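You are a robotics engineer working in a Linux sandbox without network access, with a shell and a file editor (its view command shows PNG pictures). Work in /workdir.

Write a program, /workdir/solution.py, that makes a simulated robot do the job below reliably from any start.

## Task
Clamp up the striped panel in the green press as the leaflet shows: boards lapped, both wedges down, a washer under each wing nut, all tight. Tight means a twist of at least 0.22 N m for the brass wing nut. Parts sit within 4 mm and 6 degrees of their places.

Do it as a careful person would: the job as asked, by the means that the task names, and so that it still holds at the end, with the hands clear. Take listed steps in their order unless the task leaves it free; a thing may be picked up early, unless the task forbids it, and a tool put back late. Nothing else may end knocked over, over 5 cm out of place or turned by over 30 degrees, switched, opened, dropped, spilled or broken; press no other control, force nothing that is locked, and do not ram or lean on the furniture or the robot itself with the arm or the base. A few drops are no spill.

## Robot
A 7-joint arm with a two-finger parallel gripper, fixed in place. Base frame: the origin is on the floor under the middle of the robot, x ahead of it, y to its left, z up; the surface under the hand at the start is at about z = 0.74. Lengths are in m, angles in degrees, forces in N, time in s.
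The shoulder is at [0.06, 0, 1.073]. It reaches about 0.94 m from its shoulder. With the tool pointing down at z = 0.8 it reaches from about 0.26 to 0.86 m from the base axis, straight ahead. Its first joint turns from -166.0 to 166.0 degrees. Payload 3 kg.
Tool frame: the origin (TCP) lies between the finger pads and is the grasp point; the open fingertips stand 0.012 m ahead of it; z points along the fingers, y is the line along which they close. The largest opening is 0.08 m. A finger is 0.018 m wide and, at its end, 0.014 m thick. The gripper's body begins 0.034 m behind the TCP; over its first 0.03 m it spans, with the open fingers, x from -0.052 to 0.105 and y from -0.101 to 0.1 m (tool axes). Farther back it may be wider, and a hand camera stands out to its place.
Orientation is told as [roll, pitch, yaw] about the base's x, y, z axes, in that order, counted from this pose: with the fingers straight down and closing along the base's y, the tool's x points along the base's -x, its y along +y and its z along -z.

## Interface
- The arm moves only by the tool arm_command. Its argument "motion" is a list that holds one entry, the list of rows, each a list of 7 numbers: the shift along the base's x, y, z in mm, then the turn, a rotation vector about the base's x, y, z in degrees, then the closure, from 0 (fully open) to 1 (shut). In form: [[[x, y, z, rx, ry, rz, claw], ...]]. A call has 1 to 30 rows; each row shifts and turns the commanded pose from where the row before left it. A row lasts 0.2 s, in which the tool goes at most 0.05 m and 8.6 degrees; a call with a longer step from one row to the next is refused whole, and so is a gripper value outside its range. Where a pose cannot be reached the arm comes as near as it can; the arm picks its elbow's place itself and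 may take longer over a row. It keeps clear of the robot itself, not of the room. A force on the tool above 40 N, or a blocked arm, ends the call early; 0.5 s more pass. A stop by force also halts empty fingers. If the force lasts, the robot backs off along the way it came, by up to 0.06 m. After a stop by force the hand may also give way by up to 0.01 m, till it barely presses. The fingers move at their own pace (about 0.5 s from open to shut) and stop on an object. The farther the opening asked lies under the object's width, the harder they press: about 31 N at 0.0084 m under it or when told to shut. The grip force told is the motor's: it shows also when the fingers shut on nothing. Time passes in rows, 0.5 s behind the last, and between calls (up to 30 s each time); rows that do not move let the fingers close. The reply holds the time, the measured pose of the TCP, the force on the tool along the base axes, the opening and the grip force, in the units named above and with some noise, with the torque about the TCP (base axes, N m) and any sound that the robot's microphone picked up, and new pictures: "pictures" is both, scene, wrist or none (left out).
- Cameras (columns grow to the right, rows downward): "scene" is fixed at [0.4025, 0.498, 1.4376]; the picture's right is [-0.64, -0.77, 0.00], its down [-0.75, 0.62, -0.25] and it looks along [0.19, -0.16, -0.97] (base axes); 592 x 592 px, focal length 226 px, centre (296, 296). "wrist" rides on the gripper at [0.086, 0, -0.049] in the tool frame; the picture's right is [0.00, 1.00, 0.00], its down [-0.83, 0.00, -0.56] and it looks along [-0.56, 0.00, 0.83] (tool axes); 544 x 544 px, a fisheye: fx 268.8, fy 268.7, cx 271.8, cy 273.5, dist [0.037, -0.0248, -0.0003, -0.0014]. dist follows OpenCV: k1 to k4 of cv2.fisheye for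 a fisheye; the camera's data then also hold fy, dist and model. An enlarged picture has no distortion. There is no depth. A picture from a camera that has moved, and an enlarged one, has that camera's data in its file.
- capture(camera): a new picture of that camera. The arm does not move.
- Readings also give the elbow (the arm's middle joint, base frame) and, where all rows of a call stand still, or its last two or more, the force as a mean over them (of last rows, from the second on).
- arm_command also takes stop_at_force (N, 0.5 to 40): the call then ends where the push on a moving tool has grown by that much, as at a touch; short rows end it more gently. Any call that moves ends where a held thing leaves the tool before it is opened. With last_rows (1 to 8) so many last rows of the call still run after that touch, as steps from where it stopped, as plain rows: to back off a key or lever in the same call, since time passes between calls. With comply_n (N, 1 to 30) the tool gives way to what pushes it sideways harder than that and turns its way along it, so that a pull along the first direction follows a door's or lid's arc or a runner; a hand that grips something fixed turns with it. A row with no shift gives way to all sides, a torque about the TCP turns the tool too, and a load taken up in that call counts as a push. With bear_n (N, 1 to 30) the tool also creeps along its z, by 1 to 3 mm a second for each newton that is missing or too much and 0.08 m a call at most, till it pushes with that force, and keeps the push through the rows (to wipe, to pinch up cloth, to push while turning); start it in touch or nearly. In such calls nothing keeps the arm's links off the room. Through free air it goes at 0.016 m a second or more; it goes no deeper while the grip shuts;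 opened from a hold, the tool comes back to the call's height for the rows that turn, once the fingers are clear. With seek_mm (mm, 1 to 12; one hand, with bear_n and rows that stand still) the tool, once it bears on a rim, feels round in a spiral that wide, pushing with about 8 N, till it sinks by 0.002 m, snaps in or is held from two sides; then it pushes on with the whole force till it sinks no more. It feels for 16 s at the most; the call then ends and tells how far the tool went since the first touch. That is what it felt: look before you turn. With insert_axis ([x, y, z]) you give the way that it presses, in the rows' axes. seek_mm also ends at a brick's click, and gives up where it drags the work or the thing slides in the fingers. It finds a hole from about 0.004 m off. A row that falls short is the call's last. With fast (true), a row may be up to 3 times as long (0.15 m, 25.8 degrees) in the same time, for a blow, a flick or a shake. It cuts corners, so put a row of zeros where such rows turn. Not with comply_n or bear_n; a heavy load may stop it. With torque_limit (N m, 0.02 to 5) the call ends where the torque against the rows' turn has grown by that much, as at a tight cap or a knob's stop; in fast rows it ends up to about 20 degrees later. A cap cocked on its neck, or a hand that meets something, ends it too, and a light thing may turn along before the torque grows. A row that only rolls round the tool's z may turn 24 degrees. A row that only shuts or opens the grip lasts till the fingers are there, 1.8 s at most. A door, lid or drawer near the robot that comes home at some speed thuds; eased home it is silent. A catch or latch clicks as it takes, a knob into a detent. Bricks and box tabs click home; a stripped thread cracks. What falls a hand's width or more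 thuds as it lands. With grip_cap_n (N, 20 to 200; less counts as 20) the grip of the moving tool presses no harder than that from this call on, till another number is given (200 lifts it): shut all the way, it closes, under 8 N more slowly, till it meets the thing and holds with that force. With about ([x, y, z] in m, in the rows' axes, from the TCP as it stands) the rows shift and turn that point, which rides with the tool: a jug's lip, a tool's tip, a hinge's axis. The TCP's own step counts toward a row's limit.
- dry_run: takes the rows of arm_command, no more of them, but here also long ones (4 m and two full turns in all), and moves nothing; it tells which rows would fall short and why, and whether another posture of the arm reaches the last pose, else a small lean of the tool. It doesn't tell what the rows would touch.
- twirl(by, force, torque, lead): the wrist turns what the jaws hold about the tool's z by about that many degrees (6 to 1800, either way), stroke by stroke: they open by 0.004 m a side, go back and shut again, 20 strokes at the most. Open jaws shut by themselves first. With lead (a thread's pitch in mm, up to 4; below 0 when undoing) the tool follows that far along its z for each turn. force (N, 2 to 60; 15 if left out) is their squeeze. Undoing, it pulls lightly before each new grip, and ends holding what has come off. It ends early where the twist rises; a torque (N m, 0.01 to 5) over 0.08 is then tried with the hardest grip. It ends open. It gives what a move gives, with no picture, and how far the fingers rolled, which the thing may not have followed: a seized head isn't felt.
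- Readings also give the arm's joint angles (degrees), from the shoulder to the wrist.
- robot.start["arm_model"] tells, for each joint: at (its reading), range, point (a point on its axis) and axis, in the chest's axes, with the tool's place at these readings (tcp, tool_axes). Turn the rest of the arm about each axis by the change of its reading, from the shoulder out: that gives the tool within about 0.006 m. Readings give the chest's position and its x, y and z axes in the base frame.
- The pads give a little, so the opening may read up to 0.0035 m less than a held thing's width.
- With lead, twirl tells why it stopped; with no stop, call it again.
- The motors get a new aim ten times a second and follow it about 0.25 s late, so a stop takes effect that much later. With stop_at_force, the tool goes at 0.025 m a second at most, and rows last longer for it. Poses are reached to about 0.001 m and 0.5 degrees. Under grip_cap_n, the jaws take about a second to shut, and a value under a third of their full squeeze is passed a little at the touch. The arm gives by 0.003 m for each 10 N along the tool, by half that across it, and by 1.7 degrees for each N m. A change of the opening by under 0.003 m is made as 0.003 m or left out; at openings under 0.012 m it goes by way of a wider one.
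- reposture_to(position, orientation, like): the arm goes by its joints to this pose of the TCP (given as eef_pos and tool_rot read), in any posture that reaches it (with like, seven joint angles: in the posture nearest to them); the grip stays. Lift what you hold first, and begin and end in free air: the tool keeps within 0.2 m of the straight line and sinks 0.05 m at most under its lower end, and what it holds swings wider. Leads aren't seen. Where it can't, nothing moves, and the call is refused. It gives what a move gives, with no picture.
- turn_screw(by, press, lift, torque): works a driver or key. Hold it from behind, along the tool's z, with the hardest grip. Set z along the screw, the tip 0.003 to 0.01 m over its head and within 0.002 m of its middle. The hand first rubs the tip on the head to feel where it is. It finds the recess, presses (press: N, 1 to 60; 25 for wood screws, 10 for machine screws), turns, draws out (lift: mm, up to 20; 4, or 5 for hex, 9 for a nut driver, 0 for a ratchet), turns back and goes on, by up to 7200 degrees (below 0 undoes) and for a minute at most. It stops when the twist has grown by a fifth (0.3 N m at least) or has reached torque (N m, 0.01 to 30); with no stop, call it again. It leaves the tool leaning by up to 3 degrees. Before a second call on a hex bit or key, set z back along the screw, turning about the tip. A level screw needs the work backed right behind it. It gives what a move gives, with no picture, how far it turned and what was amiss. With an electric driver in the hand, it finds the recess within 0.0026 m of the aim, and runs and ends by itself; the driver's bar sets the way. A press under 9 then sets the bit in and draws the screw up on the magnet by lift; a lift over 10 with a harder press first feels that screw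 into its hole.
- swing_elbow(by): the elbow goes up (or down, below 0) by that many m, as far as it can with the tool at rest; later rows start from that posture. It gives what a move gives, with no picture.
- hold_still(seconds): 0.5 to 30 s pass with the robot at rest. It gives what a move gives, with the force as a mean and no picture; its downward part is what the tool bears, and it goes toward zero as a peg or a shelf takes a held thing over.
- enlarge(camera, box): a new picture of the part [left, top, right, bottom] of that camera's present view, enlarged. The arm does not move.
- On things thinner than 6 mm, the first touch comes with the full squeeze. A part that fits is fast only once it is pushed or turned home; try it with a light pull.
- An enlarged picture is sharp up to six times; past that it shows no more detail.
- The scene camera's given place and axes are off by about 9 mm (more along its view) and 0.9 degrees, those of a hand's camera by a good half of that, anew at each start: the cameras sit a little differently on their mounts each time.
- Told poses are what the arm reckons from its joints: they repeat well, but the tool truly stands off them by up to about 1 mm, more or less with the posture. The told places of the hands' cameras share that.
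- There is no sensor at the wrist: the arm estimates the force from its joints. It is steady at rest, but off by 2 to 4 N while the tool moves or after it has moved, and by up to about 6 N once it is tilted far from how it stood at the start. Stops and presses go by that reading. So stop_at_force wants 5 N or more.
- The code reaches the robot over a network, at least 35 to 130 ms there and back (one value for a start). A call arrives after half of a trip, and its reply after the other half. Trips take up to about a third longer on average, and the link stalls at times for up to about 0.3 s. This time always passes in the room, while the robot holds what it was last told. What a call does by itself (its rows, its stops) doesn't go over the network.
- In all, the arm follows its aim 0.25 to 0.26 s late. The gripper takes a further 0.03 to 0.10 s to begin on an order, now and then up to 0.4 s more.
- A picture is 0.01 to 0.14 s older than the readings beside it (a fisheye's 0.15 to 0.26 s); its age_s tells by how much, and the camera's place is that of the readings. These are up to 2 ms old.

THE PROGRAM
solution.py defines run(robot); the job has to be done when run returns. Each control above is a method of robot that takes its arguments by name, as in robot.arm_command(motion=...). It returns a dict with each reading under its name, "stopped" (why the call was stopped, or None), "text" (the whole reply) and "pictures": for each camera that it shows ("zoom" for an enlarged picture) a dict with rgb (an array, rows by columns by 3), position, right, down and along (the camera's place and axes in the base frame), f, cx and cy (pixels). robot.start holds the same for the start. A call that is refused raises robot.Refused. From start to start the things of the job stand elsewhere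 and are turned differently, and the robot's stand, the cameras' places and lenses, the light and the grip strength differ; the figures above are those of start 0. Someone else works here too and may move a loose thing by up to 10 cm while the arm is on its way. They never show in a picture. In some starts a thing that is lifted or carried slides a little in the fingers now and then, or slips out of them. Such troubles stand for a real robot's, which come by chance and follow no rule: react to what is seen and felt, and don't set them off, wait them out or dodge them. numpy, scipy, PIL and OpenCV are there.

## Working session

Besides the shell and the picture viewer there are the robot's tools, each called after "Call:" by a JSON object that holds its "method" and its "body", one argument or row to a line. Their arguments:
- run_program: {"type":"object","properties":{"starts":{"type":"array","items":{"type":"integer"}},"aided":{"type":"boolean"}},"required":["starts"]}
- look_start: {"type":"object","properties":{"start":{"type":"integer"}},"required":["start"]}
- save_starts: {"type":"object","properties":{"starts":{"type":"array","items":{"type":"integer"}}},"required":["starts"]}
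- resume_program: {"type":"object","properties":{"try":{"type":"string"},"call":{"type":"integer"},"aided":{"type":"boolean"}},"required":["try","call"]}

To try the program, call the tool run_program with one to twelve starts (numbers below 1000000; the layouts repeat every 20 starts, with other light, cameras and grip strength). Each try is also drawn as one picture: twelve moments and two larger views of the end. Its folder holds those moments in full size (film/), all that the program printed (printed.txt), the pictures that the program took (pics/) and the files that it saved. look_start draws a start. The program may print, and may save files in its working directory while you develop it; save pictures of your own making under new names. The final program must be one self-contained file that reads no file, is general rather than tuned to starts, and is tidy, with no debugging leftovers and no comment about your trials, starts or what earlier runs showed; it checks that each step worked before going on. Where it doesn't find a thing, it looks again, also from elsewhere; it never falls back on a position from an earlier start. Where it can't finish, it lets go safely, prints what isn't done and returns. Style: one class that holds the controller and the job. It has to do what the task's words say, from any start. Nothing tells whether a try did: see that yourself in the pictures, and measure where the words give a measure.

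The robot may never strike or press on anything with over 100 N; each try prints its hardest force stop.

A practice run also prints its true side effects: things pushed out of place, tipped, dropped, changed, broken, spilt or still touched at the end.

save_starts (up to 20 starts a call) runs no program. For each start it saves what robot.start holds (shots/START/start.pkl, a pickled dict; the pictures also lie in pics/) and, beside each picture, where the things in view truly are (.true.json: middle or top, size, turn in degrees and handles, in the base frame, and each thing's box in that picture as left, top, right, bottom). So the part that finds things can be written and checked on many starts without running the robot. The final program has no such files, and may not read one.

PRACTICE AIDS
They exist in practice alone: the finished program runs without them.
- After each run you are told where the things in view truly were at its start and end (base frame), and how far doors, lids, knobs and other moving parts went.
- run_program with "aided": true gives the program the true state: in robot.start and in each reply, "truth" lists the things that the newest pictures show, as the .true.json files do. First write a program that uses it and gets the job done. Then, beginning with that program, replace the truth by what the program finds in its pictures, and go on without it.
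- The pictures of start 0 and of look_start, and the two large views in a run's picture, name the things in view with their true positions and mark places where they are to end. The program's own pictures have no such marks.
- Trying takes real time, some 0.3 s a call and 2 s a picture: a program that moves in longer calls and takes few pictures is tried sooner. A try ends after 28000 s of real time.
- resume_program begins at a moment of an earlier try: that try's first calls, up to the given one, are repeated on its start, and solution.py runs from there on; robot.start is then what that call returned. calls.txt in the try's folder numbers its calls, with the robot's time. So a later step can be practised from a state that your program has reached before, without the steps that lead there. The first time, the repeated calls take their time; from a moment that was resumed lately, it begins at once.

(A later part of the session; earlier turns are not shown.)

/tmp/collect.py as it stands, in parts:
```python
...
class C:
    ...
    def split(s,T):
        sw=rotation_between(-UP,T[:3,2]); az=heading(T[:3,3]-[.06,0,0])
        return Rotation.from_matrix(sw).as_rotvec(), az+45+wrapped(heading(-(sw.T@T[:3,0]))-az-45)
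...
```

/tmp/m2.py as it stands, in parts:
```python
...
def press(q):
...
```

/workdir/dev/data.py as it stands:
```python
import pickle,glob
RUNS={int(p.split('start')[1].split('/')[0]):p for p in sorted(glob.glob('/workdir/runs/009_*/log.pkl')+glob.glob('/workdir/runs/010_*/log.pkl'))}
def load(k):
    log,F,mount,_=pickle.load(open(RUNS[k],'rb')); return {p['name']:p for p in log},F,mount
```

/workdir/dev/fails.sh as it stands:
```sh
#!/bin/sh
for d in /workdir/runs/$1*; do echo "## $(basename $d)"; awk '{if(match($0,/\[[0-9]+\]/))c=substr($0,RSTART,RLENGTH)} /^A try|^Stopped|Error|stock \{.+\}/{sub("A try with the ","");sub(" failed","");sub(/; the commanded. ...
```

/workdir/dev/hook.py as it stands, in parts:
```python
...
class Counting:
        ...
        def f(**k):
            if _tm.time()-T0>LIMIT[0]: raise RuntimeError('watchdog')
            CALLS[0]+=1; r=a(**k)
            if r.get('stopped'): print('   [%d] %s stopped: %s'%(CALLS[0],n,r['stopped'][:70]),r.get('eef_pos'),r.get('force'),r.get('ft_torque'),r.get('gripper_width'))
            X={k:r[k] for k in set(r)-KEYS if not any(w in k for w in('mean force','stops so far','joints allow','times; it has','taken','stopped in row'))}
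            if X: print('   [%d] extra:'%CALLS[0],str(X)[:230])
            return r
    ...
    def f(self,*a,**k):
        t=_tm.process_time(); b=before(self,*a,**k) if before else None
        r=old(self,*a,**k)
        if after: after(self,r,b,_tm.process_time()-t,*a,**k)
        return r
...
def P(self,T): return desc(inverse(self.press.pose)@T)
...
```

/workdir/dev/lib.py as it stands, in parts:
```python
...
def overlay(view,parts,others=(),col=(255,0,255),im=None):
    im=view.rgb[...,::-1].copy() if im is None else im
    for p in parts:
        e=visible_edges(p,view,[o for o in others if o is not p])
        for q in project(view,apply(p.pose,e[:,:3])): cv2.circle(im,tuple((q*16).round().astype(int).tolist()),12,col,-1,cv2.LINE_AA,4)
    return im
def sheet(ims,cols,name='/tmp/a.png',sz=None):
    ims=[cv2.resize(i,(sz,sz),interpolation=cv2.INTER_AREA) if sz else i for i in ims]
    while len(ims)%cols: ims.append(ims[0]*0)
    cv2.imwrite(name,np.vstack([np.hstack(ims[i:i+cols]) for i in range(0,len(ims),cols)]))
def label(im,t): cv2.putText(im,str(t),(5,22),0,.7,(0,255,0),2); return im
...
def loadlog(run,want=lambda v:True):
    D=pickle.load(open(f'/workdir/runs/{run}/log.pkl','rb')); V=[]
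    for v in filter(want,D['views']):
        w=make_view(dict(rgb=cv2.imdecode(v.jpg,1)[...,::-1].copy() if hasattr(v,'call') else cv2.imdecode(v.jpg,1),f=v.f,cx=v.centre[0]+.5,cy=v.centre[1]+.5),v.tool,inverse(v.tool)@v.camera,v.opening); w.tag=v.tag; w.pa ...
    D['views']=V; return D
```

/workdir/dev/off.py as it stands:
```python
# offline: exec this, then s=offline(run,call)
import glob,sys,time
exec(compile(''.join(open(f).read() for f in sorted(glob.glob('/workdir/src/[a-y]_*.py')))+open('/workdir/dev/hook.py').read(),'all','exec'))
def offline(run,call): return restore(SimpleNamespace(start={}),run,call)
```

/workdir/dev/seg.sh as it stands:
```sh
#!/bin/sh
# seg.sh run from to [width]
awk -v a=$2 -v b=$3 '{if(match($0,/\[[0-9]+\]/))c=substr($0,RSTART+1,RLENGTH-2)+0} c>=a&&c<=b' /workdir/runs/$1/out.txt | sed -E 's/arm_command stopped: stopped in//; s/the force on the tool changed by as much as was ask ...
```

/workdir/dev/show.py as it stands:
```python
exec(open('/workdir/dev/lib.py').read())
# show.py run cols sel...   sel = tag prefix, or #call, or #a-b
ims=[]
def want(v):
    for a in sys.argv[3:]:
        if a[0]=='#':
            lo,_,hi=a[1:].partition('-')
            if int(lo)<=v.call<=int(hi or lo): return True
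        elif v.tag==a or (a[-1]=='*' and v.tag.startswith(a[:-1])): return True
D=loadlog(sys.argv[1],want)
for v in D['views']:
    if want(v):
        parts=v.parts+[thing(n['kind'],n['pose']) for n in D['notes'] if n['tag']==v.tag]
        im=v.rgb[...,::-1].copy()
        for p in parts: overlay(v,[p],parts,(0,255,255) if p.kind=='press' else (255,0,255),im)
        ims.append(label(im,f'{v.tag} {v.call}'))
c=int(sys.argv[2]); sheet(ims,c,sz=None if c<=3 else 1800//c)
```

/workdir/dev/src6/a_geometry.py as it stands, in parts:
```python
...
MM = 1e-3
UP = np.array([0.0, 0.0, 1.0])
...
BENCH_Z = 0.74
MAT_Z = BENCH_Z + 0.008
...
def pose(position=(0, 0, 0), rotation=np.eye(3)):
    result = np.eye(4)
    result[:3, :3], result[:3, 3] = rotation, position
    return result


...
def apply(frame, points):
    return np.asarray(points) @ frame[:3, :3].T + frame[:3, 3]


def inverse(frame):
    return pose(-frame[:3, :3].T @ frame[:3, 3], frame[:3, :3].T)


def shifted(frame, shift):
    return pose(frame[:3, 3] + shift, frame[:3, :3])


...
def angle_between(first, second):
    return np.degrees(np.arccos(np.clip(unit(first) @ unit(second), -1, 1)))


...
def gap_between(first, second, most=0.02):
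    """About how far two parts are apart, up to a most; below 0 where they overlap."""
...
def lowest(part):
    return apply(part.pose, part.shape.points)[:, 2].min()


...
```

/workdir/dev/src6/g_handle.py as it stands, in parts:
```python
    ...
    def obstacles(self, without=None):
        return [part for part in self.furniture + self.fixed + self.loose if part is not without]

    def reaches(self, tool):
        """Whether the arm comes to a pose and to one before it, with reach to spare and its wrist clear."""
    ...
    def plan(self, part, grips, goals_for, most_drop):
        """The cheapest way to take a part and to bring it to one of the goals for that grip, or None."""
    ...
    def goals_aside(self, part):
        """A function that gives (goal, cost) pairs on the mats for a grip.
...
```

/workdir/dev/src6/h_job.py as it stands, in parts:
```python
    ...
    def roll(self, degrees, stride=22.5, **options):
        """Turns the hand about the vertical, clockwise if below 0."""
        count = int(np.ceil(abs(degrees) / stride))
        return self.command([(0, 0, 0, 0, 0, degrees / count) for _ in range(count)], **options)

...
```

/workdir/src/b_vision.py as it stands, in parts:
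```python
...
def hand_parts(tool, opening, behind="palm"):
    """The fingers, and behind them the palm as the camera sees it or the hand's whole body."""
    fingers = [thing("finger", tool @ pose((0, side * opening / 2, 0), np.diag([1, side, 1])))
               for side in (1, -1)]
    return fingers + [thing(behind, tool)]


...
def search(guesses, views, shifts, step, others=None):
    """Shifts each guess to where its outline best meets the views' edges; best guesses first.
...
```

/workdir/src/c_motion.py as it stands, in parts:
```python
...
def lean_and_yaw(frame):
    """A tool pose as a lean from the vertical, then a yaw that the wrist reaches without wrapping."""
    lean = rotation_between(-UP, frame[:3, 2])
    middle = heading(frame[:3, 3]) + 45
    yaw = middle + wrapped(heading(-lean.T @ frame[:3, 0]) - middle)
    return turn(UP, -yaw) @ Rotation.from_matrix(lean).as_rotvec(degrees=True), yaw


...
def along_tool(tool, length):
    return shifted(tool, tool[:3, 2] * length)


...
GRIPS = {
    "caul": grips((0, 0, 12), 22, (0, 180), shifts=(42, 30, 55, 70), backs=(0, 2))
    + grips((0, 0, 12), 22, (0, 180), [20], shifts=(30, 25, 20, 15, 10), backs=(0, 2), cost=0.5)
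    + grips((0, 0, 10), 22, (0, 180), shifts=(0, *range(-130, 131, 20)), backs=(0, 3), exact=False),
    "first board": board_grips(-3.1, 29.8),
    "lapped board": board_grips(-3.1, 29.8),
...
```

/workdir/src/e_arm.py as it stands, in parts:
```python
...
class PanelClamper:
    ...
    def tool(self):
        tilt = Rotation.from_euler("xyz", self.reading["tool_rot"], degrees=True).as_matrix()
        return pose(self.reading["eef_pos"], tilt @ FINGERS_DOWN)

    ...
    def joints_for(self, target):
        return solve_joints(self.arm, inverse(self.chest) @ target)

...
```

```bash
cd /workdir && cat > /tmp/t.py <<'E'
exec(open('/workdir/dev/lib.py').read())
ims=[]
for run,a,b in (('030_start47',708,737),('030_start42',664,715),('030_start46',805,840),('030_start58',896,945)):
    want=lambda v:a<=v.call<=b and v.tag=='nut'
    D=loadlog(run,want)
    for v in D['views']:
        if want(v):
            print(run[-2:],v.call,(v.tool[:3,3]*1e3).round(1),np.round(lean_and_yaw(v.tool)[0],1),round(lean_and_yaw(v.tool)[1],1))
            im=v.rgb[...,::-1].copy()
            for p in v.parts: overlay(v,[p],v.parts,(255,0,255),im)
            ims.append(label(im,f'{run[-2:]} {v.call}'))
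sheet(ims,5,sz=330)
E
python3 /tmp/t.py; sed -n '716,728p' runs/030_start47/calls.txt | tr '\n' ';'
```

```text
47 710 [489.6 136.4 832.4] [-0.2  1.2  0. ] -29.7
47 716 [490.  137.3 832.8] [0. 0. 0.] -29.3
47 737 [489.4 137.8 828.5] [-0.1  0.2  0. ] -28.0
42 665 [530.4 -30.3 832.7] [-0.3 -0.1  0. ] -48.5
42 671 [531.2 -29.8 831.9] [-0.1 -0.2  0. ] -47.8
42 692 [528.2 -26.  829.2] [-0.1  0.4  0. ] -47.6
42 709 [531.  -24.9 826.7] [-0.1  0.2  0. ] -48.1
46 806 [412.6 -47.3 833. ] [ 0.  -0.5  0. ] -44.6
46 812 [412.3 -46.9 832.7] [0.1 0.3 0. ] -44.8
46 833 [414.1 -46.3 830.2] [0.1 0.1 0. ] -44.3
58 897 [295.8 553.4 831.9] [0.  0.3 0. ] 17.8
58 903 [295.6 553.5 832. ] [-0.2 -0.1  0. ] 17.6
58 924 [296.1 553.5 828.8] [ 0.  -0.1  0. ] 18.5
58 941 [298.4 550.7 826.5] [ 0.1 -0.1  0. ] 16.5
716 1014.1 s enlarge;717 1016.8 s arm_command;718 1018.5 s arm_command;719 1020.9 s arm_command;720 1022.4 s arm_command;721 1025.0 s arm_command;722 1026.5 s arm_command;723 1028.9 s arm_command;724 1030.5 s arm_command;725 1032.8 s arm_command;726 1034.0 s arm_command;727 1036.1 s arm_command;728 1037.3 s arm_command;
```

View /tmp/a.png

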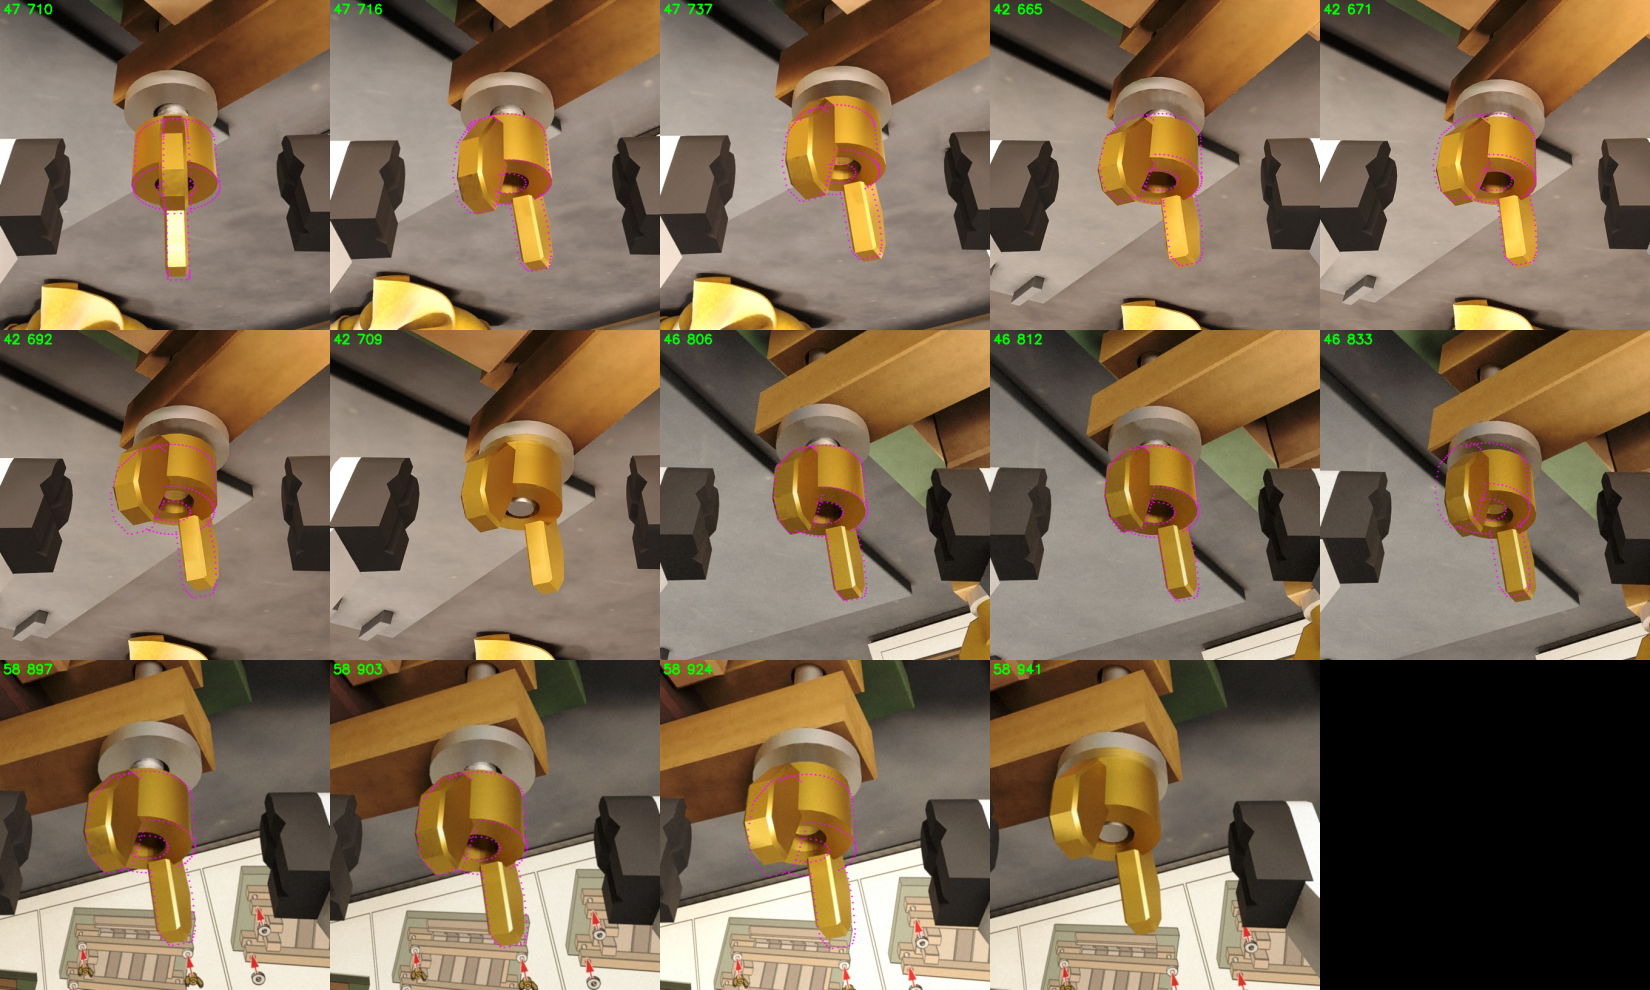

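```bash
cd /workdir
dev/seg.sh 030_start45 326 375 150| grep -v "press moved" | uniq | tail -9; echo; dev/seg.sh 030_start55 500 526 200; echo; dev/seg.sh 030_start57 405 440 200| grep -v "press moved"; echo;  dev/seg.sh 030_start53 820 925 190| grep -v "press moved" | grep -v none
```

```text
 [351] in hand [0.42 -0.09 -0.34] [0.03 0.27 0.08] sup [0.67 0.66 0.66 0.3 0.66 0.27] open 28.9 
 [359] insert [5.56 -8.17 44.87] [-180. 0.4 -89.6] [1.3 0.4 -1.2] Tz 0.10 open 28.9
 [362] placed lapped board [8.6 -0.24 23.46] [0.3 -0.1 0.7] sup 0.73 
== call 362 t=535 cpu=55 real=885 lapped board
 plan lapped board [-337.18 -191.57 -9.02] [0. -22.1 94.4] none
A try with the lapped board failed: there is no way to take the lapped board.
[375] board24 lapped board W [-336.88 -190.91 -9. ] [-0. -22. 94.4] sup 0.69 
 plan lapped board [-336.88 -190.91 -9. ] [-0. -22. 94.4] none
A try with the lapped board failed: there is no way to take the lapped board.

 [503] insert [97.12 23.08 48.4 ] [-179.9 -0.4 -90.1] [0.8 -2.8 2.4] Tz 0.07 open 25.2
== call 505 t=743 cpu=66 real=1235 wedge
 wedge True [97.4 22. 26.6] [0. 0. -0.]
 plan wedge [-166.01 -134.23 -6.75] [-12.9 86.4 -13.4] none
 plan wedge [-166.01 -134.23 -6.75] [-12.9 86.4 -13.4] grip [-6.58 0. 9.61] [0. 70. 0.] slack 5.0 drop 0.0 risk 0.8 cost 37.7 to [-292.48 -127.03 0.23] [-11.8 86.4 168.6]
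 [511] extra: {'out of reach, approached as far as the arm can': "row 15 (row 15: the arm would meet the robot's body; short by 0.018 m and 5.0 degrees)"}
 [513] extra: {'out of reach, approached as far as the arm can': "row 6 (row 6: the arm would meet the robot's body; short by 0.008 m and 3.0 degrees)"}
A try with the wedge failed: the arm did not reach its goal.
 press moved [-0.69 -0.16] sup 0.76
 plan wedge [-165.32 -134.07 -6.75] [-12.9 86.4 -13.4] none
 plan wedge [-165.32 -134.07 -6.75] [-12.9 86.4 -13.4] grip [-6.58 0. 9.61] [0. 70. 0.] slack 5.0 drop 0.0 risk 0.8 cost 37.7 to [-291.79 -126.87 0.23] [-11.8 86.4 168.6]
 [523] extra: {'out of reach, approached as far as the arm can': "row 13 (row 13: the arm would meet the robot's body; short by 0.016 m and 6.0 degrees)"}
 [525] extra: {'out of reach, approached as far as the arm can': "row 5 (row 5: the arm would meet the robot's body; short by 0.005 m and 2.0 degrees)"}
A try with the wedge failed: the arm did not reach its goal.
 press moved [0.12 -0.07] sup 0.74
 plan wedge [-165.49 -133.93 -6.75] [-12.9 86.4 -13.5] none
 plan wedge [-165.49 -133.93 -6.75] [-12.9 86.4 -13.5] grip [-6.58 0. 9.61] [0. 70. 0.] slack 5.0 drop 0.0 risk 0.8 cost 37.7 to [-291.96 -126.68 0.23] [-11.8 86.4 168.6]

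 [407] insert [96.97 21.67 51.6 ] [-180. 0. -90.] [-2.8 2.5 6.6] Tz 0.22 open 25.1
== call 409 t=624 cpu=53 real=1024 wedge
 wedge True [97.4 22. 26.8] [0. 0. 0.]
 plan wedge [-165.6 -188.88 -6.75] [-1.7 86.5 -19.7] none
 plan wedge [-165.6 -188.88 -6.75] [-1.7 86.5 -19.7] grip [-2.95 0. 12.52] [180. 80. 180.] slack 5.0 drop 0.0 risk 0.2 cost 34.6 to [-294.37 -107.44 0.12] [-2.3 86.6 178.4]
 [416] row 8: the arm was blocked (arm near the robot's body); the [0.3931, 0.0491, 0.8395] [-0.5, -0.2, 0.0] [0.22, -0.07, 0.05] 0.0319
A try with the wedge failed: the arm was stopped on its way: stopped in row 8: the arm was blocked (arm near the robot's body); the commanded pose is now the measured one.
 plan wedge [-165.87 -188.3 -6.75] [-1.7 86.5 -19.8] none
 plan wedge [-165.87 -188.3 -6.75] [-1.7 86.5 -19.8] grip [-2.95 0. 12.52] [180. 80. 180.] slack 5.0 drop 0.0 risk 0.2 cost 34.6 to [-294.44 -106.56 0.12] [-2.3 86.6 178.2]
 [428] again [0.98 0.24 -0.27] rot 0.1 sup 0.86
 [437] in hand [0.23 -0.05 0.97] [-0.05 0.73 -0.02] sup [0.95 0.95 0.95 0.95 0.95 0.95] open 22.0 
 [438] row 10: the force on the tool changed by as much as was ask [0.567, 0.0975, 0.7652] [-0.4, 2.8, 2.6] [-0.23, 0.03, 0.31] 0.022

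 [836] nut gap 0.47 yaw off 0 sup 0.65 0.87 washer z 47.62
== call 836 t=1248 cpu=71 real=2656 nut
 plan nut [473.43 -172.67 -7.83] [124. 0.3 90.3] grip [-0. 7.55 5.1 ] [-0. 57. -90.] slack 5.0 drop 0.5 risk 0.7 cost 38.8 to [294.13 21.29 -0.14] [124. 0.3 -176.5]
 [839] again [0.31 -0.18 -0.28] rot 0.3 sup 0.83
 [847] in hand [-0.05 -0.07 0.1 ] [0.19 -0.5 -0.17] sup [0.87 0.87 0.87 0.87 0.67 0.66] open 39.0 
[856] nut28 nut [294.95 21.45 -0.75] [124.1 -0.5 -175.5] sup 0.67 
 plan nut [463.56 -101.71 -7.78] [124.1 0.3 93.6] grip [-0. 7.55 5.1 ] [-0. 57. -90.] slack 5.0 drop 0.5 risk 0.6 cost 38.9 to [344.57 -65.78 -0.1 ] [124.1 0.3 -176.5]
 [859] again [0.31 0.12 -0.17] rot 0.2 sup 0.82
 [867] in hand [0.05 -0.1 0.58] [-0.07 -0.8 0.09] sup [0.86 0.86 0.86 0.86 0.66 0.78] open 39.0 
[876] nut29 nut [344.77 -65.51 -0.69] [124.1 -0.4 -176.3] sup 0.65 
 plan nut [294.95 21.45 -0.75] [124.1 -0.5 -175.5] grip [-0. 7.55 5.1 ] [-0. 57. -90.] slack 3.2 drop 0.5 risk 1.7 cost 39.0 to [278.23 35.34 -0.07] [124.1 -0.5 -176.5]
 [879] again [-0.33 -0.03 0.05] rot 0.2 sup 0.78
 [887] in hand [0.72 -0.14 0.52] [0.14 -0.57 -0.11] sup [0.84 0.84 0.84 0.84 0.76 0.64] open 39.4 
[896] nut30 nut [278.12 35.54 -1. ] [124. -0.4 -176.4] sup 0.67 
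 plan nut [344.77 -65.51 -0.69] [124.1 -0.4 -176.3] grip [-0. 7.55 5.1 ] [-0. 57. -90.] slack 5.0 drop 0.5 risk 1.6 cost 39.5 to [344.57 -65.78 -0.06] [124.1 -0.4 -176.5]
 [899] again [-0.43 -0.23 0.05] rot 0.2 sup 0.78
 [907] in hand [-0.5 -0.11 0.07] [0.14 -0.76 -0.14] sup [0.86 0.77 0.86 0.77 0.86 0.69] open 39.0 
[916] nut31 nut [344.47 -65.88 -0.64] [123.9 -0.4 -175.2] sup 0.66 
A try with the nut failed: the nut does not come to lie as it is needed.
 plan nut [278.99 35.06 -1. ] [124. -0.4 -176.5] grip [-0. 7.55 5.1 ] [-0. 57. -90.] slack 5.0 drop 0.5 risk 1.8 cost 39.1 to [279.1 34.86 -0.12] [124. -0.4 -176.5]
 [924] again [-0.31 -0.24 0.12] rot 0.2 sup 0.78
```

```bash
cd /workdir && cat > dev/why.py <<'E'
exec(open('/workdir/dev/off.py').read())
import collections
def why(s,part,grip,tool=None,extra=4*MM):
    tool=part.pose@grip.pose if tool is None else tool
    lean=angle_between(tool[:3,2],-UP)
    if lean>60: return 'lean'
    for h in hand_parts(tool,grip.width+extra,'body'):
        if lowest(h)<BENCH_Z+.0005: return h.kind+'/bench'
        for o in s.obstacles(without=part):
            if gap_between(h,o,.006)<.0005: return h.kind+'/'+o.kind
    if not s.reaches(tool): return 'reach' if s.joints_for(tool) is None else 'reach2'
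    return 'ok'
def near(s,kind,x,y):
    L=s.loose+([s.wanted] if s.wanted else [])
    return min((p for p in L if kind in p.kind),key=lambda p:np.linalg.norm(apply(inverse(s.press.pose),p.pose[:3,3])[:2]*1e3-(x,y)))
def tally(s,p):
    print(p.kind,P(s,p.pose),'r %.3f'%np.linalg.norm(p.pose[:2,3]-(.06,0)))
    for ex in (1,0): print('  exact' if ex else '  other',dict(collections.Counter(why(s,p,g) for g in GRIPS[p.kind] if g.exact==ex)))
def last(run): return max(int(f.split('_')[-1][:-4]) for f in glob.glob(f'/workdir/runs/{run}/ck_*'))
def before(run,call): return offline(run,max(c for c in (int(f.split('_')[-1][:-4]) for f in glob.glob(f'/workdir/runs/{run}/ck_*')) if c<=call))
E
cat > /tmp/t.py <<'E'
exec(open('/workdir/dev/why.py').read())
for run,c,k,x,y in (('030_start45',362,'board',-337,-191),('030_start51',551,'wedge',-185,0),('030_start52',311,'board',-480,100),('030_start56',284,'board',-480,150),('030_start57',533,'caul',300,0),('030_start55',505,'wedge',-166,-134),('030_start57',409,'wedge',-166,-189),('030_start53',1161,'nut',290,30)):
    s=before(run,c); p=near(s,k,x,y); print(run); tally(s,p)
    if k=='wedge' and y<0:
        q=s.plan(p,GRIPS[p.kind],s.goals_aside(p),.003); t=p.pose@q.grip.pose
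        print(lean_and_yaw(t),s.joints_for(t),s.joints_for(along_tool(t,-.045)),s.joints_for(shifted(along_tool(t,-.045),UP*.06)))
print(s.arm['range'].T)
E
python3 /tmp/t.py; grep -n -B1 -A12 '"finger"' src/a_geometry.py | head -50
```

```text
030_start45
lapped board [-337.18 -191.57   -9.02] [  0.  -22.1  94.4] r 0.610
  exact {'finger/bench': 8}
  other {'finger/bench': 28}
030_start51
wedge [343.25 124.07  -7.49] [130.1 -84.3 -44.3] r 0.548
  exact {'lean': 36}
  other {'lean': 534, 'finger/bench': 42, 'finger/mat': 80, 'finger/caul': 4}
030_start52
lapped board [-420.62  116.66   -5.91] [ 0.3  0.3 -8. ] r 0.848
  exact {'reach': 8}
  other {'reach': 25, 'reach2': 1, 'ok': 2}
030_start56
lapped board [-442.5   163.14   -5.06] [-5.5 -0.1 -5.9] r 0.853
  exact {'reach': 8}
  other {'reach': 28}
030_start57
caul [205.52 -31.6   -3.35] [ -1.    0.  -87.6] r 0.370
  exact {'body/wedge': 4, 'body/press': 30, 'reach2': 2}
  other {'body/press': 32, 'reach': 12, 'reach2': 4, 'body/wedge': 8, 'body/caul': 4}
030_start55
wedge [-166.01 -134.23   -6.75] [-12.9  86.4 -13.4] r 0.492
  exact {'lean': 36}
  other {'lean': 528, 'finger/bench': 8, 'body/bench': 20, 'body/mat': 4, 'ok': 25, 'body/press': 73, 'finger/press': 2}
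  plan wedge [-166.01 -134.23   -6.75] [-12.9  86.4 -13.4] grip [-6.58  0.    9.61] [ 0. 70.  0.] slack 5.0 drop 0.0 risk 0.8 cost 37.7 to [-292.48 -127.03    0.23] [-11.8  86.4 168.6] cpu 1.4
(array([ -0.79, -23.5 ,   0.  ]), np.float64(-52.73995835440115)) [  90.89   32.03   -0.19  123.22  -18.25   45.93 -201.35] [  92.27   28.1    -0.13  121.4   -16.1    51.63 -202.73] [  92.58   20.72   -0.1   122.06  -14.72   58.16 -204.67]
030_start57
wedge [-165.6  -188.88   -6.75] [ -1.7  86.5 -19.7] r 0.354
  exact {'lean': 36}
  other {'lean': 528, 'body/bench': 26, 'body/mat': 5, 'ok': 62, 'reach2': 15, 'reach': 24}
  plan wedge [-165.6  -188.88   -6.75] [ -1.7  86.5 -19.7] grip [-2.95  0.   12.52] [180.  80. 180.] slack 5.0 drop 0.0 risk 0.2 cost 34.6 to [-294.37 -107.44    0.12] [ -2.3  86.6 178.4] cpu 1.8
(array([-0.12,  6.56,  0.  ]), np.float64(206.30688954197115)) [   2.52   19.85    2.21  165.24   -9.19  -11.27 -192.66] [  -9.81    7.69   18.79  169.13    8.31   -2.66 -205.97] None
030_start53
nut [275.18  29.18  -2.8 ] [-89.6 -20.3  -2.8] r 0.488
  exact {'lean': 12}
  other {'lean': 892, 'finger/bench': 446, 'finger/mat': 22}
[[-164.  -99. -164.    6. -164.  -33. -209.]
 [ 164.   99.  164.  174.  164.  179.  119.]]
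212-SHAPES = {
213:    "finger": finger_shape(),
214-    "palm": make_shape([block((-30, 20), (-101, 101), (-70, -34))], 50),
215-    "body": make_shape([block((-32, 32), (-101, 101), (-130, -34)),
216-                        block((-54, -20), (-50, 50), (-130, -45)),
217-                        block((30, 103), (-50, 50), (-130, -52))], 6),
218-    "wrist": make_shape([lathe([(40, -62), (70, -25), (70, 25), (40, 62)], sides=10)], 12),
219-    "washer bars": make_shape([lathe([(24, -8), (24, -2)], sides=8)], 6),
220-    "wall": make_shape([block((0, 300), (-900, 900), (0, 900))], 900),
221-    "leaflet": make_shape([prism([(0, 7), (3, 5), (153, 263), (150, 265)], 210)], 6),
222-    "mat": make_shape([block((-125, 125), (-165, 165), (-8, 0))], 6),
223-    "press": press_shape(),
224-    "caul": make_shape([block((-144.7, 144.7), (-11, 11), (-8, 8), 0.5, along=0)], 1.0, creased=(0,),
225-                       holes=[(x, 0, 7.6 * side, 4.7, side) for x in (-132, 132) for side in (1, -1)],
```

```bash
cd /workdir && for d in runs/030_*; do echo -n "${d: -2}: "; awk '/ stock /{exit} /^\[[0-9]+\] [a-z]+[0-9]+ /{t=$2; gsub(/[0-9]/,"",t); match($0,/sup [0-9.]+/); printf "%s%s%s ",substr(t,1,2),substr($0,RSTART+5,3),(/REJ/?"X":"")}' $d/out.txt; echo; done; dev/seg.sh 030_start51 90 225 130 | grep -E "wedge|caul"; dev/seg.sh 030_start51 440 505 130 | grep -E "\] wedge"
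```

```text
42: ca.86 ca.84 ca.87 ca.85 bo.61 bo.83 bo.65 bo.70 bo.64 bo.67 we.20X we.14X we.17X wa.93 wa.92 wa.92 wa.91 nu.86 nu.84 nu.86 nu.15X nu.78 
45: ca.84 ca.78 ca.82 ca.87 bo.79 bo.60 bo.62 bo.67 bo.68 bo.15X bo.71 we.10X we.17X we.18X wa.92 wa.91 wa.91 wa.92 nu.81 nu.83 nu.81 nu.82 
46: ca.76 ca.78 ca.77 ca.83 bo.62 bo.61 bo.82 bo.68 bo.66 bo.66 we.14X we.17X we.16X wa.93 wa.92 wa.92 wa.91 nu.82 nu.83 nu.82 nu.21X nu.11X nu.68 
47: ca.77 ca.75 ca.83 ca.79 bo.64 bo.74 bo.65 bo.68 bo.67 bo.68 we.89 we.16X we.15X we.15X wa.92 wa.92 wa.93 wa.92 nu.84 nu.83 nu.84 nu.83 
49: ca.73 ca.73 ca.72 ca.72 bo.57 bo.78 bo.62 bo.56 bo.61 bo.59 we.16X we.14X we.19X wa.93 wa.92 wa.93 wa.93 nu.78 nu.20X nu.76 nu.21X nu.78 nu.77 
51: ca.69 ca.66 ca.66 ca.72 bo.55 bo.57 bo.74 bo.62 bo.64 bo.66 we.82 we.17X we.14X we.10X wa.93 wa.93 wa.92 wa.93 nu.70 nu.74 nu.74 nu.66 
52: ca.87 ca.87 ca.85 ca.87 bo.70 bo.65 bo.68 bo.71 bo.67 bo.79 we.92 we.94 wa.94 wa.94 wa.94 wa.91 nu.83 nu.72 nu.84 nu.78 
53: ca.73 ca.69 ca.65 ca.69 bo.57 bo.58 bo.78 bo.63 bo.64 bo.63 we.16X we.12X we.18X wa.93 wa.92 wa.90 wa.92 nu.80 nu.79 nu.80 nu.80 
55: ca.77 ca.78 ca.78 ca.81 bo.61 bo.60 bo.81 bo.67 bo.65 bo.67 we.15X we.15X we.15X wa.90 wa.94 wa.93 wa.94 nu.83 nu.81 nu.81 nu.82 
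56: ca.84 ca.87 ca.87 ca.88 bo.67 bo.79 bo.65 bo.65 bo.63 bo.65 we.18X we.13X we.18X wa.93 wa.92 wa.93 wa.92 nu.84 nu.85 nu.77 nu.16X nu.85 
57: ca.70 ca.75 ca.78 ca.76 bo.58 bo.76 bo.58 bo.64 bo.59 bo.72 we.13X we.17X we.17X wa.91 wa.92 wa.91 wa.91 nu.82 nu.83 nu.70 nu.79 
58: ca.78 ca.72 ca.77 ca.77 bo.60 bo.60 bo.79 bo.62 bo.64 bo.66 we.21X we.21X we.15X wa.93 wa.92 wa.92 wa.92 nu.80 nu.78 nu.80 nu.77 
[101] wedge10 wedge [-281.45 -62.03 15.41] [0.1 -0.1 170.1] sup 0.82 
[107] wedge11 wedge [404.25 72.26 15.76] [-38.1 -9.7 80.6] sup 0.17 REJECTED
[113] wedge12 wedge [401.36 36.32 15.17] [38.7 -13.3 -85.7] sup 0.14 REJECTED
[119] wedge13 wedge [422.14 119.34 17.56] [25. -7.2 158.4] sup 0.10 REJECTED
== call 167 t=257 cpu=45 real=437 stock {'wedge': 1}
 plan caul [252.41 -17.33 -3.95] [-1.4 0. 86.5] grip [-42. 0. 12.] [180. 0. 180.] slack 5.0 drop 15.5 risk 0.1 cost 3.9 to [0. 56.
 [194] placed caul [0.65 56.17 8.93] [0.1 0.2 180. ] sup 0.78 
== call 194 t=300 cpu=47 real=510 caul
 plan caul [347.87 -23.29 -4.26] [1.4 0.1 86.5] grip [-42. 0. 12.] [180. 0. 180.] slack 5.0 drop 15.5 risk 0.0 cost 3.9 to [-0. -5
A try with the caul failed: the caul is no longer where it was.
[210] caul22 caul [332.15 -32.56 -3.01] [-3.6 0.1 85.8] sup 0.43 
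 plan caul [299.5 -20.94 -4.31] [-0.3 0.1 86.5] none
 plan caul [203.82 -14.88 -4. ] [0.4 0. 86.5] grip [30. -0. 12.] [180. -20. -0.] slack 5.0 drop 18.0 risk 0.7 cost 6.2 to [0. -56.
[491] wedge25 wedge [344.13 124.24 -7.49] [127.9 -84.2 -42.1] sup 0.58 
[502] wedge26 wedge [343.38 122.6 -7.51] [-126. -85.2 32.1] sup 0.57 
```

```bash
cd /workdir && python3 dev/cmp.py '030*' 170 2>&1 | tail -25 | cut -c1-150; dev/seg.sh 030_start46 205 225 170; dev/seg.sh 030_start49 175 210 170; dev/seg.sh 030_start58 665 712 150
```

```text
42 cl: 86 83 87 84 bd: 60 82 64 70 64t5 67 we: (20) (13) (17) wr: 93 92 92 91 nt: 85 84 86 15 77t29
45 cl: 84 78 82 87 bd: 79 59 61 66 67 (15) 70t22 we: (10) (16) (17) wr: 91 91 91 91 nt: 81 83 81 82
46 cl: 76 78 77 82 bd: 62 61 82 68 66 66 we: (14) (17) (16) wr: 92 91 92 91 nt: 82 82 81 20 11 68t123
47 cl: 77 74 83 79 bd: 64 74 65 67 67 68 we: 89 (15) (14) (15) wr: 92 91 92 92 nt: 84 83 83 82
49 cl: 72 72 72 72 bd: 57 78 61 55 60 58t10 we: (15) (14) (18) wr: 92 91 93 92 nt: 77 19 76 20 77 77
51 cl: 68 66 65 72 bd: 55 57 74 62 63 65 we: 81 (16) (13) (9) wr: 92 93 92 93 nt: 69 73 73 65
   caul0 caul/oak caul [-1.8  0.6 -0.6] tilt 2/0 yaw 0
52 cl: 86 87 85 86 bd: 69 65 68 70 66 78 we: 91t89 93 wr: 93 93 93 91 nt: 82 72t124 83 78
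53 cl: 72 68 65 69 bd: 57 58 77 63 63 63 we: (15) (12) (18) wr: 92 92 90 91 nt: 79 79 79t124 80t124
55 cl: 76 78 78 80 bd: 60 60 80 66 64 67 we: (15) (15) (15) wr: 89 93 92 93 nt: 82 80 81 81
56 cl: 83 86 87 88 bd: 67 78 65 65 63 64t5 we: (17) (12) (17) wr: 92 92 92 91 nt: 83 84 77t123 15 84
57 cl: 69 75 77 75 bd: 57 75 58 64 58 71t5 we: (13) (16) (17) wr: 91 91 90 90 nt: 81 82 70t28 78
58 cl: 77 72 76 76 bd: 59 60 78 62 63 65 we: (20) (20) (15) wr: 93 92 92 92 nt: 80 78 79 76
 [207] insert [41.8 -55.81 35.43] [-179.9 0.3 0.2] [0.8 1.6 1.7] Tz 0.03 open 21.4
 press moved [-0.28 0.11] sup 0.86
 [210] placed caul [0.04 -56.32 8.85] [0. 0.4 179.9] sup 0.90 
== call 210 t=326 cpu=51 real=565 caul
 plan first board [-228.13 66.08 -4.46] [0.1 -0.5 -0.1] grip [-3.1 40. 14.2] [-180. 0. 90.] slack 5.0 drop 3.0 risk 0.8 cost 4.2 to [-82.5 0. 23.3] [0. 0. 0.]
 [213] again [0.39 0.46 0. ] rot 0.1 sup 0.70
 press moved [0.52 -0.47] sup 0.67
 press moved [-0.48 0.29] sup 0.73
A try with the first board failed: the first board does not sit well in the fingers.
 [182] in hand [0.24 -0.08 0.78] [0.01 -0.4 -0.13] sup [0.86 0.86 0.86 0.3 0.85 0.86] open 21.5 
 [190] insert [-42.05 56.2 35.93] [-179.9 -0.7 -179.9] [1.2 -1. 1.8] Tz -0.09 open 21.5
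 press moved [0.07 -0.36] sup 0.85
 [193] placed caul [-0.47 56.65 8.9 ] [0.1 0.3 -0.1] sup 0.82 
== call 193 t=298 cpu=45 real=492 caul
 plan caul [296.35 -7.02 -3.58] [0.3 0.1 89.4] grip [-42. 0. 12.] [180. 0. 180.] slack 5.0 drop 15.5 risk 0.0 cost 3.9 to [-0. -56. 8.3] [0. 0. 0.]
 [196] again [-0. 0.3 0.15] rot 0.2 sup 0.72
 press moved [0.12 0.08] sup 0.85
 press moved [-0.13 0.03] sup 0.85
 [207] in hand [-0.54 -0.05 0.89] [0. 1.76 0.02] sup [0.68 0.84 0.83 0.83 0.84 0.32] open 21.5 SLID
A try with the caul failed: the caul has slid too far in the fingers.
 [670] in hand [0.1 -0.05 -0.17] [-0.01 0.04 0.07] sup [0.74 0.74 0.74 0.74 0.75 0.75] open 16.9 
 [678] row 5: touch [0.4654, 0.3489, 0.8369] [-1.0, -0.1, 2.5] [0.05, 0.01, 0.1] 0.0169
 press moved [-0.16 0.02] sup 0.48
 press moved [0.12 -0.09] sup 0.51
 [686] in hand [-0.04 -0.04 -0.27] [-0.05 0.39 0.01] sup [0.71 0.71 0.71 0.72 0.71 0.71] open 16.9 
 [694] row 5: touch [0.4651, 0.349, 0.8369] [-0.2, -0.6, 2.0] [0.08, -0.03, 0.25] 0.0169
 press moved [-0.07 -0.02] sup 0.53
 press moved [-0.14 0.25] sup 0.49
 [702] in hand [-0.03 -0.07 -0.33] [-0.04 0.46 0.05] sup [0.74 0.74 0.74 0.74 0.74 0.74] open 16.9 
 [710] row 5: touch [0.4651, 0.3492, 0.8367] [-0.8, -0.1, 1.3] [0.01, -0.09, 0.08] 0.0169
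A try with the nut failed: the nut did not go in.
```

```bash
cd /workdir && python3 dev/show.py 030_start46 4 '#220-225'; grep -n -A14 "^def finger_shape" src/a_geometry.py;  grep -n -A12 "^def nut_shape" src/a_geometry.py; cat > /tmp/t.py <<'E'
exec(open('/workdir/dev/why.py').read())
s=before('030_start53',836); p=near(s,'nut',473,-172)
for yaw in (-176,-90,0,90):
    p.pose=s.press.pose@pose(np.array([295,21,-.5])*MM,Rotation.from_euler('xyz',[124,0,yaw],degrees=True).as_matrix())
    R=collections.defaultdict(collections.Counter)
    for g in GRIPS['nut']:
        t=p.pose@g.pose; lean=angle_between(t[:3,2],-UP)
        if g.width>.03 and 25<lean<56 and abs(g.pitch)<124: R[g.pitch][why(s,p,g)]+=1
    print(yaw,lowest(p)-MAT_Z,{k:dict(v) for k,v in sorted(R.items()) if k%6==0})
E
python3 /tmp/t.py
```

```text
201:def finger_shape():
202-    """The finger on the +y side, its pad's face on y = 0. Its edges are those of its front."""
203-    shape = make_shape([block((-9, 9), (0, 14.4), (-7.5, 12)),
204-                        [(x, y, z) for x in (-10, 10) for y, z in ((7, -6), (15, -6), (14, -26), (27, -26))],
205-                        block((-11, 11), (14, 28), (-36, -24))], 2.0)
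206-    tip = [(8.8, y, 10.05, 0, 1, 0) for y in np.arange(1.5, 13, 0.25)]
207-    sides = [(8.8, y, z, 0, 0, 1) for y in (9.36, 14.35) for z in np.arange(-3, 7, 0.25)]
208-    shape.marks = np.pad(np.array(tip + sides) * (MM, MM, MM, 1, 1, 1), ((0, 0), (0, 8)))
209-    return shape
210-
211-
212-SHAPES = {
213-    "finger": finger_shape(),
214-    "palm": make_shape([block((-30, 20), (-101, 101), (-70, -34))], 50),
215-    "body": make_shape([block((-32, 32), (-101, 101), (-130, -34)),
192:def nut_shape():
193-    """Origin in the middle of the hub, the wings up and along x."""
194-    wing = np.array([(7, -4.2), (13.6, -2.2), (19.5, 6.5), (20.1, 12.8), (17.5, 16.1), (12, 16.1),
195-                     (6.9, 5.5)])
196-    pieces = [lathe([(9.55, -5.5), (9.55, 5.5)]), prism(wing, 2.37), prism(wing * (-1, 1), 2.37)]
197-    return make_shape(pieces, 1.2, creased=(0,),
198-                      holes=[(0, 0, 5.5 * side, 4.15, side) for side in (1, -1)])
199-
200-
201-def finger_shape():
202-    """The finger on the +y side, its pad's face on y = 0. Its edges are those of its front."""
203-    shape = make_shape([block((-9, 9), (0, 14.4), (-7.5, 12)),
204-                        [(x, y, z) for x in (-10, 10) for y, z in ((7, -6), (15, -6), (14, -26), (27, -26))],
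-176 -0.0002998154979065859 {-96: {'finger/mat': 5, 'ok': 1}, -90: {'finger/mat': 4, 'finger/bench': 1, 'ok': 1}, -84: {'finger/mat': 4, 'finger/bench': 1, 'ok': 1}, -78: {'finger/mat': 3, 'finger/bench': 2, 'ok': 1}, -72: {'finger/mat': 3, 'finger/bench': 2, 'ok': 1}, 72: {'finger/mat': 3, 'finger/bench': 2, 'body/bench': 1}, 78: {'finger/mat': 3, 'finger/bench': 2, 'body/bench': 1}, 84: {'finger/mat': 4, 'finger/bench': 1, 'body/bench': 1}, 90: {'finger/mat': 4, 'finger/bench': 1, 'ok': 1}, 96: {'finger/mat': 5, 'ok': 1}}
-90 -0.0002999860738703841 {-96: {'finger/mat': 5, 'ok': 1}, -90: {'finger/mat': 4, 'finger/bench': 1, 'ok': 1}, -84: {'finger/mat': 4, 'finger/bench': 1, 'ok': 1}, -78: {'finger/mat': 3, 'finger/bench': 2, 'ok': 1}, -72: {'finger/mat': 3, 'finger/bench': 2, 'ok': 1}, 72: {'finger/mat': 3, 'finger/bench': 2, 'body/bench': 1}, 78: {'finger/mat': 3, 'finger/bench': 2, 'body/bench': 1}, 84: {'finger/mat': 4, 'finger/bench': 1, 'body/bench': 1}, 90: {'finger/mat': 4, 'finger/bench': 1, 'body/press': 1}, 96: {'finger/mat': 5, 'body/nut': 1}}
0 -0.00029974423978151865 {-96: {'finger/mat': 5, 'reach': 1}, -90: {'finger/mat': 4, 'finger/bench': 1, 'reach': 1}, -84: {'finger/mat': 4, 'finger/bench': 1, 'reach': 1}, -78: {'finger/mat': 3, 'finger/bench': 2, 'reach': 1}, -72: {'finger/mat': 3, 'finger/bench': 2, 'reach': 1}, 72: {'finger/mat': 3, 'finger/bench': 2, 'body/bench': 1}, 78: {'finger/mat': 3, 'finger/bench': 2, 'body/bench': 1}, 84: {'finger/mat': 4, 'finger/bench': 1, 'body/bench': 1}, 90: {'finger/mat': 4, 'finger/bench': 1, 'reach2': 1}, 96: {'finger/mat': 5, 'reach2': 1}}
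90 -0.000299558831066582 {-96: {'finger/mat': 5, 'ok': 1}, -90: {'finger/mat': 4, 'finger/bench': 1, 'ok': 1}, -84: {'finger/mat': 4, 'finger/bench': 1, 'ok': 1}, -78: {'finger/mat': 3, 'finger/bench': 2, 'ok': 1}, -72: {'finger/mat': 3, 'finger/bench': 2, 'body/mat': 1}, 72: {'finger/mat': 3, 'finger/bench': 2, 'body/bench': 1}, 78: {'finger/mat': 3, 'finger/bench': 2, 'body/bench': 1}, 84: {'finger/mat': 4, 'finger/bench': 1, 'body/bench': 1}, 90: {'finger/mat': 4, 'finger/bench': 1, 'body/washer bars': 1}, 96: {'finger/mat': 5, 'ok': 1}}
```

View /tmp/a.png

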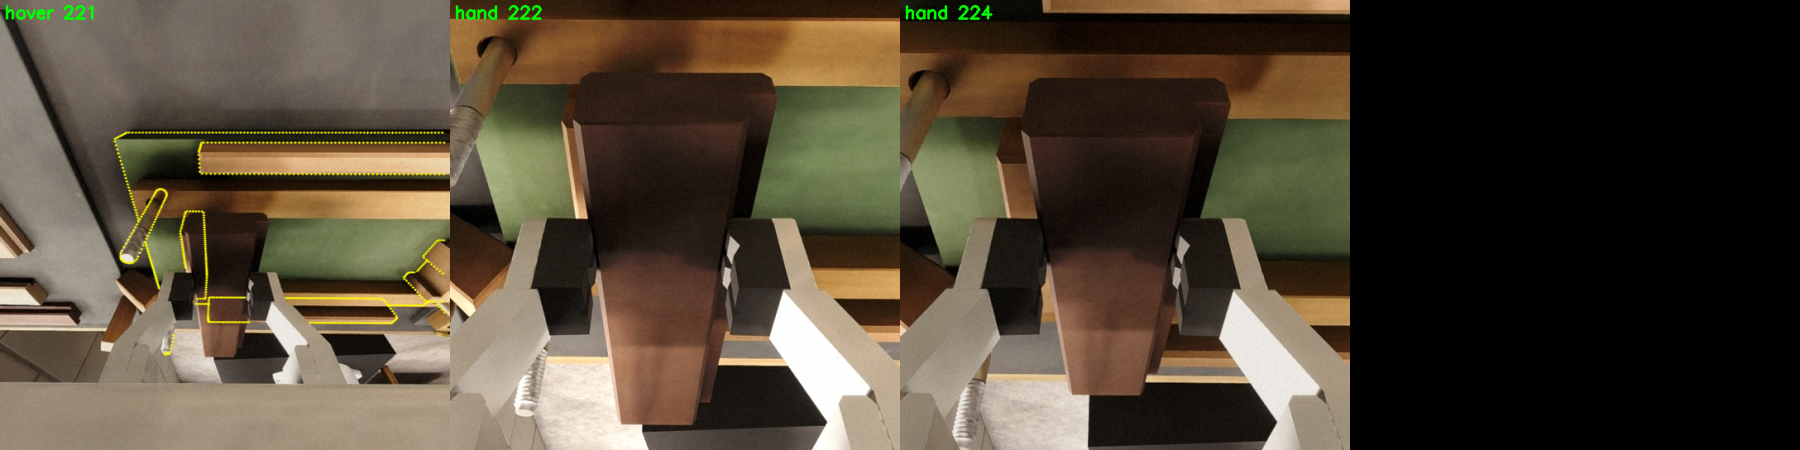

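```bash
cd /workdir && cat > /tmp/t.py <<'E'
import re,glob,collections
R=collections.defaultdict(list)
for f in glob.glob('runs/0[23][09]_*/out.txt'):
    plans=[];g=None
    for l in open(f):
        m=re.match(r'  plan (.*?) \[.*grip \[(.*?)\] \[(.*?)\].*drop (\S+) risk \S+ cost (\S+)',l)
        if m: plans.append((float(m[5]),m[1][-5:],tuple(round(abs(float(x))) for x in m[2].split()),round(abs(float(m[3].split()[1])))))
        if 'again' in l and plans: g=min(plans)[1:]; plans=[]
        m=re.search(r'in hand \[(.*?)\] \[(.*?)\]',l)
        if m and g: R[g].append(m[2].split()[1][:4]+'/'+m[1].split()[0][:4]+'/'+m[1].split()[2][:4] if abs(float(m[2].split()[1]))>1.5 or max(abs(float(x)) for x in m[1].split())>1.6 else '.')
for k in sorted(R): print(k,' '.join(R[k]).replace(' .','.'))
E
python3 /tmp/t.py; grep "plan caul" runs/030_start58/out.txt | sed 's/ \+/ /g' | cut -c1-150
```

```text
('asher', (0, 0, 11), 0) ............................ -0.7/3.6/0.06...
('board', (0, 8, 14), 0) ...........
('board', (3, 8, 14), 0) 3.47/-0.3/4.06............. 3.05/-0.5/2.45........... 0.15/1.81/0.01...... 4.59/-0.7/4.33 4.48/-0.8/4.52........ 3.22/-0.5/3.22...........
('board', (3, 25, 14), 0) ...
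('board', (3, 40, 14), 0) .. 7.5/-1.7/1.62......
('board', (3, 45, 14), 0) .
('board', (3, 65, 14), 0) ..
('caul', (20, 0, 12), 20) .
('caul', (30, 0, 12), 20) . 2.07/-0.6/-0.0 1.92/-0.5/-0.2 2.64/-0.8/0.34....
('caul', (42, 0, 12), 0) 3.19/-0.3/2.26............ 5.44/-0.2/5.02 4.84/-0.0/5.49.. 3.15/0.25/0.7............ 1.76/-0.5/0.89 1.66/-0.5/0.3.. -8.1/-6.5/-0.0 -8.2/-16./-1.6.......
('caul', (90, 0, 10), 0) ..
('caul', (130, 0, 10), 0) ..
('nut', (0, 0, 10), 0) . 3.62/1./4.3 3.32/2.37/4.57.......... 0.57/0.15/2.5. -0.3/-0.2/3.05.................
('nut', (0, 0, 12), 0) .
('nut', (0, 0, 16), 0) ... -1.0/-2.6/-6.8...
('nut', (0, 8, 5), 57) ........
('nut', (0, 9, 4), 87) ..
('nut', (0, 10, 7), 42) .
('wedge', (0, 0, 19), 0) .........................
('wedge', (0, 6, 20), 40) .
('wedge', (0, 7, 10), 75) -1.1/-1.3/1.78
('wedge', (0, 9, 17), 60) .
('wedge', (3, 0, 13), 65) ..
('wedge', (3, 0, 13), 80) .
('wedge', (6, 0, 16), 55) .
 plan caul [277.8 -12.07 -3.73] [ 0.2 0. 83.3] grip [-42. 0. 12.] [180. 0. 180.] slack 5.0 drop 15.5 risk 0.0 cost 3.9 to [ 0. 56. 8.3] [ 0. 0. 180.] 
 plan caul [183.27 -18.77 -11.48] [ 0.1 0. 78. ] none cpu 0.1
 plan caul [325.57 -17.47 -3.6 ] [ 0.1 -0. 83.3] grip [-42. 0. 12.] [180. 0. 180.] slack 5.0 drop 15.5 risk 0.0 cost 3.9 to [ 0. -56. 8.3] [ 0. 0. 180
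 plan caul [182.89 -19.23 -11.48] [ 0.1 0. 77.9] none cpu 0.1
 plan caul [372.97 -23.61 -3.51] [-0.1 0. 83.2] grip [-42. 0. 12.] [180. 0. 180.] slack 5.0 drop 0.0 risk 0.0 cost 0.8 to [ 0. 56. 38.3] [ 0. 0. 180.]
 plan caul [183.11 -19.11 -11.48] [ 0.1 0. 78. ] none cpu 0.1
 plan caul [183.11 -19.11 -11.48] [ 0.1 0. 78. ] grip [-130. 0. 10.] [180. 0. 180.] slack 5.0 drop 0.0 risk 0.0 cost 7.7 to [248.78 -9.83 -3.44] [-0. 
 plan caul [248.87 -9.75 -3.78] [ 0.3 0. 83.4] grip [-42. 0. 12.] [180. 0. 180.] slack 5.0 drop 0.0 risk 0.0 cost 0.8 to [ 0. -56. 38.3] [ 0. 0. 180.]
 plan caul [311.16 -12.51 -3.54] [ 0.2 0.1 81.5] grip [-42. 0. 12.] [180. 0. 180.] slack 5.0 drop 0.0 risk 0.0 cost 0.8 to [ -0. -56. 38.3] [ 0. 0. 18
```

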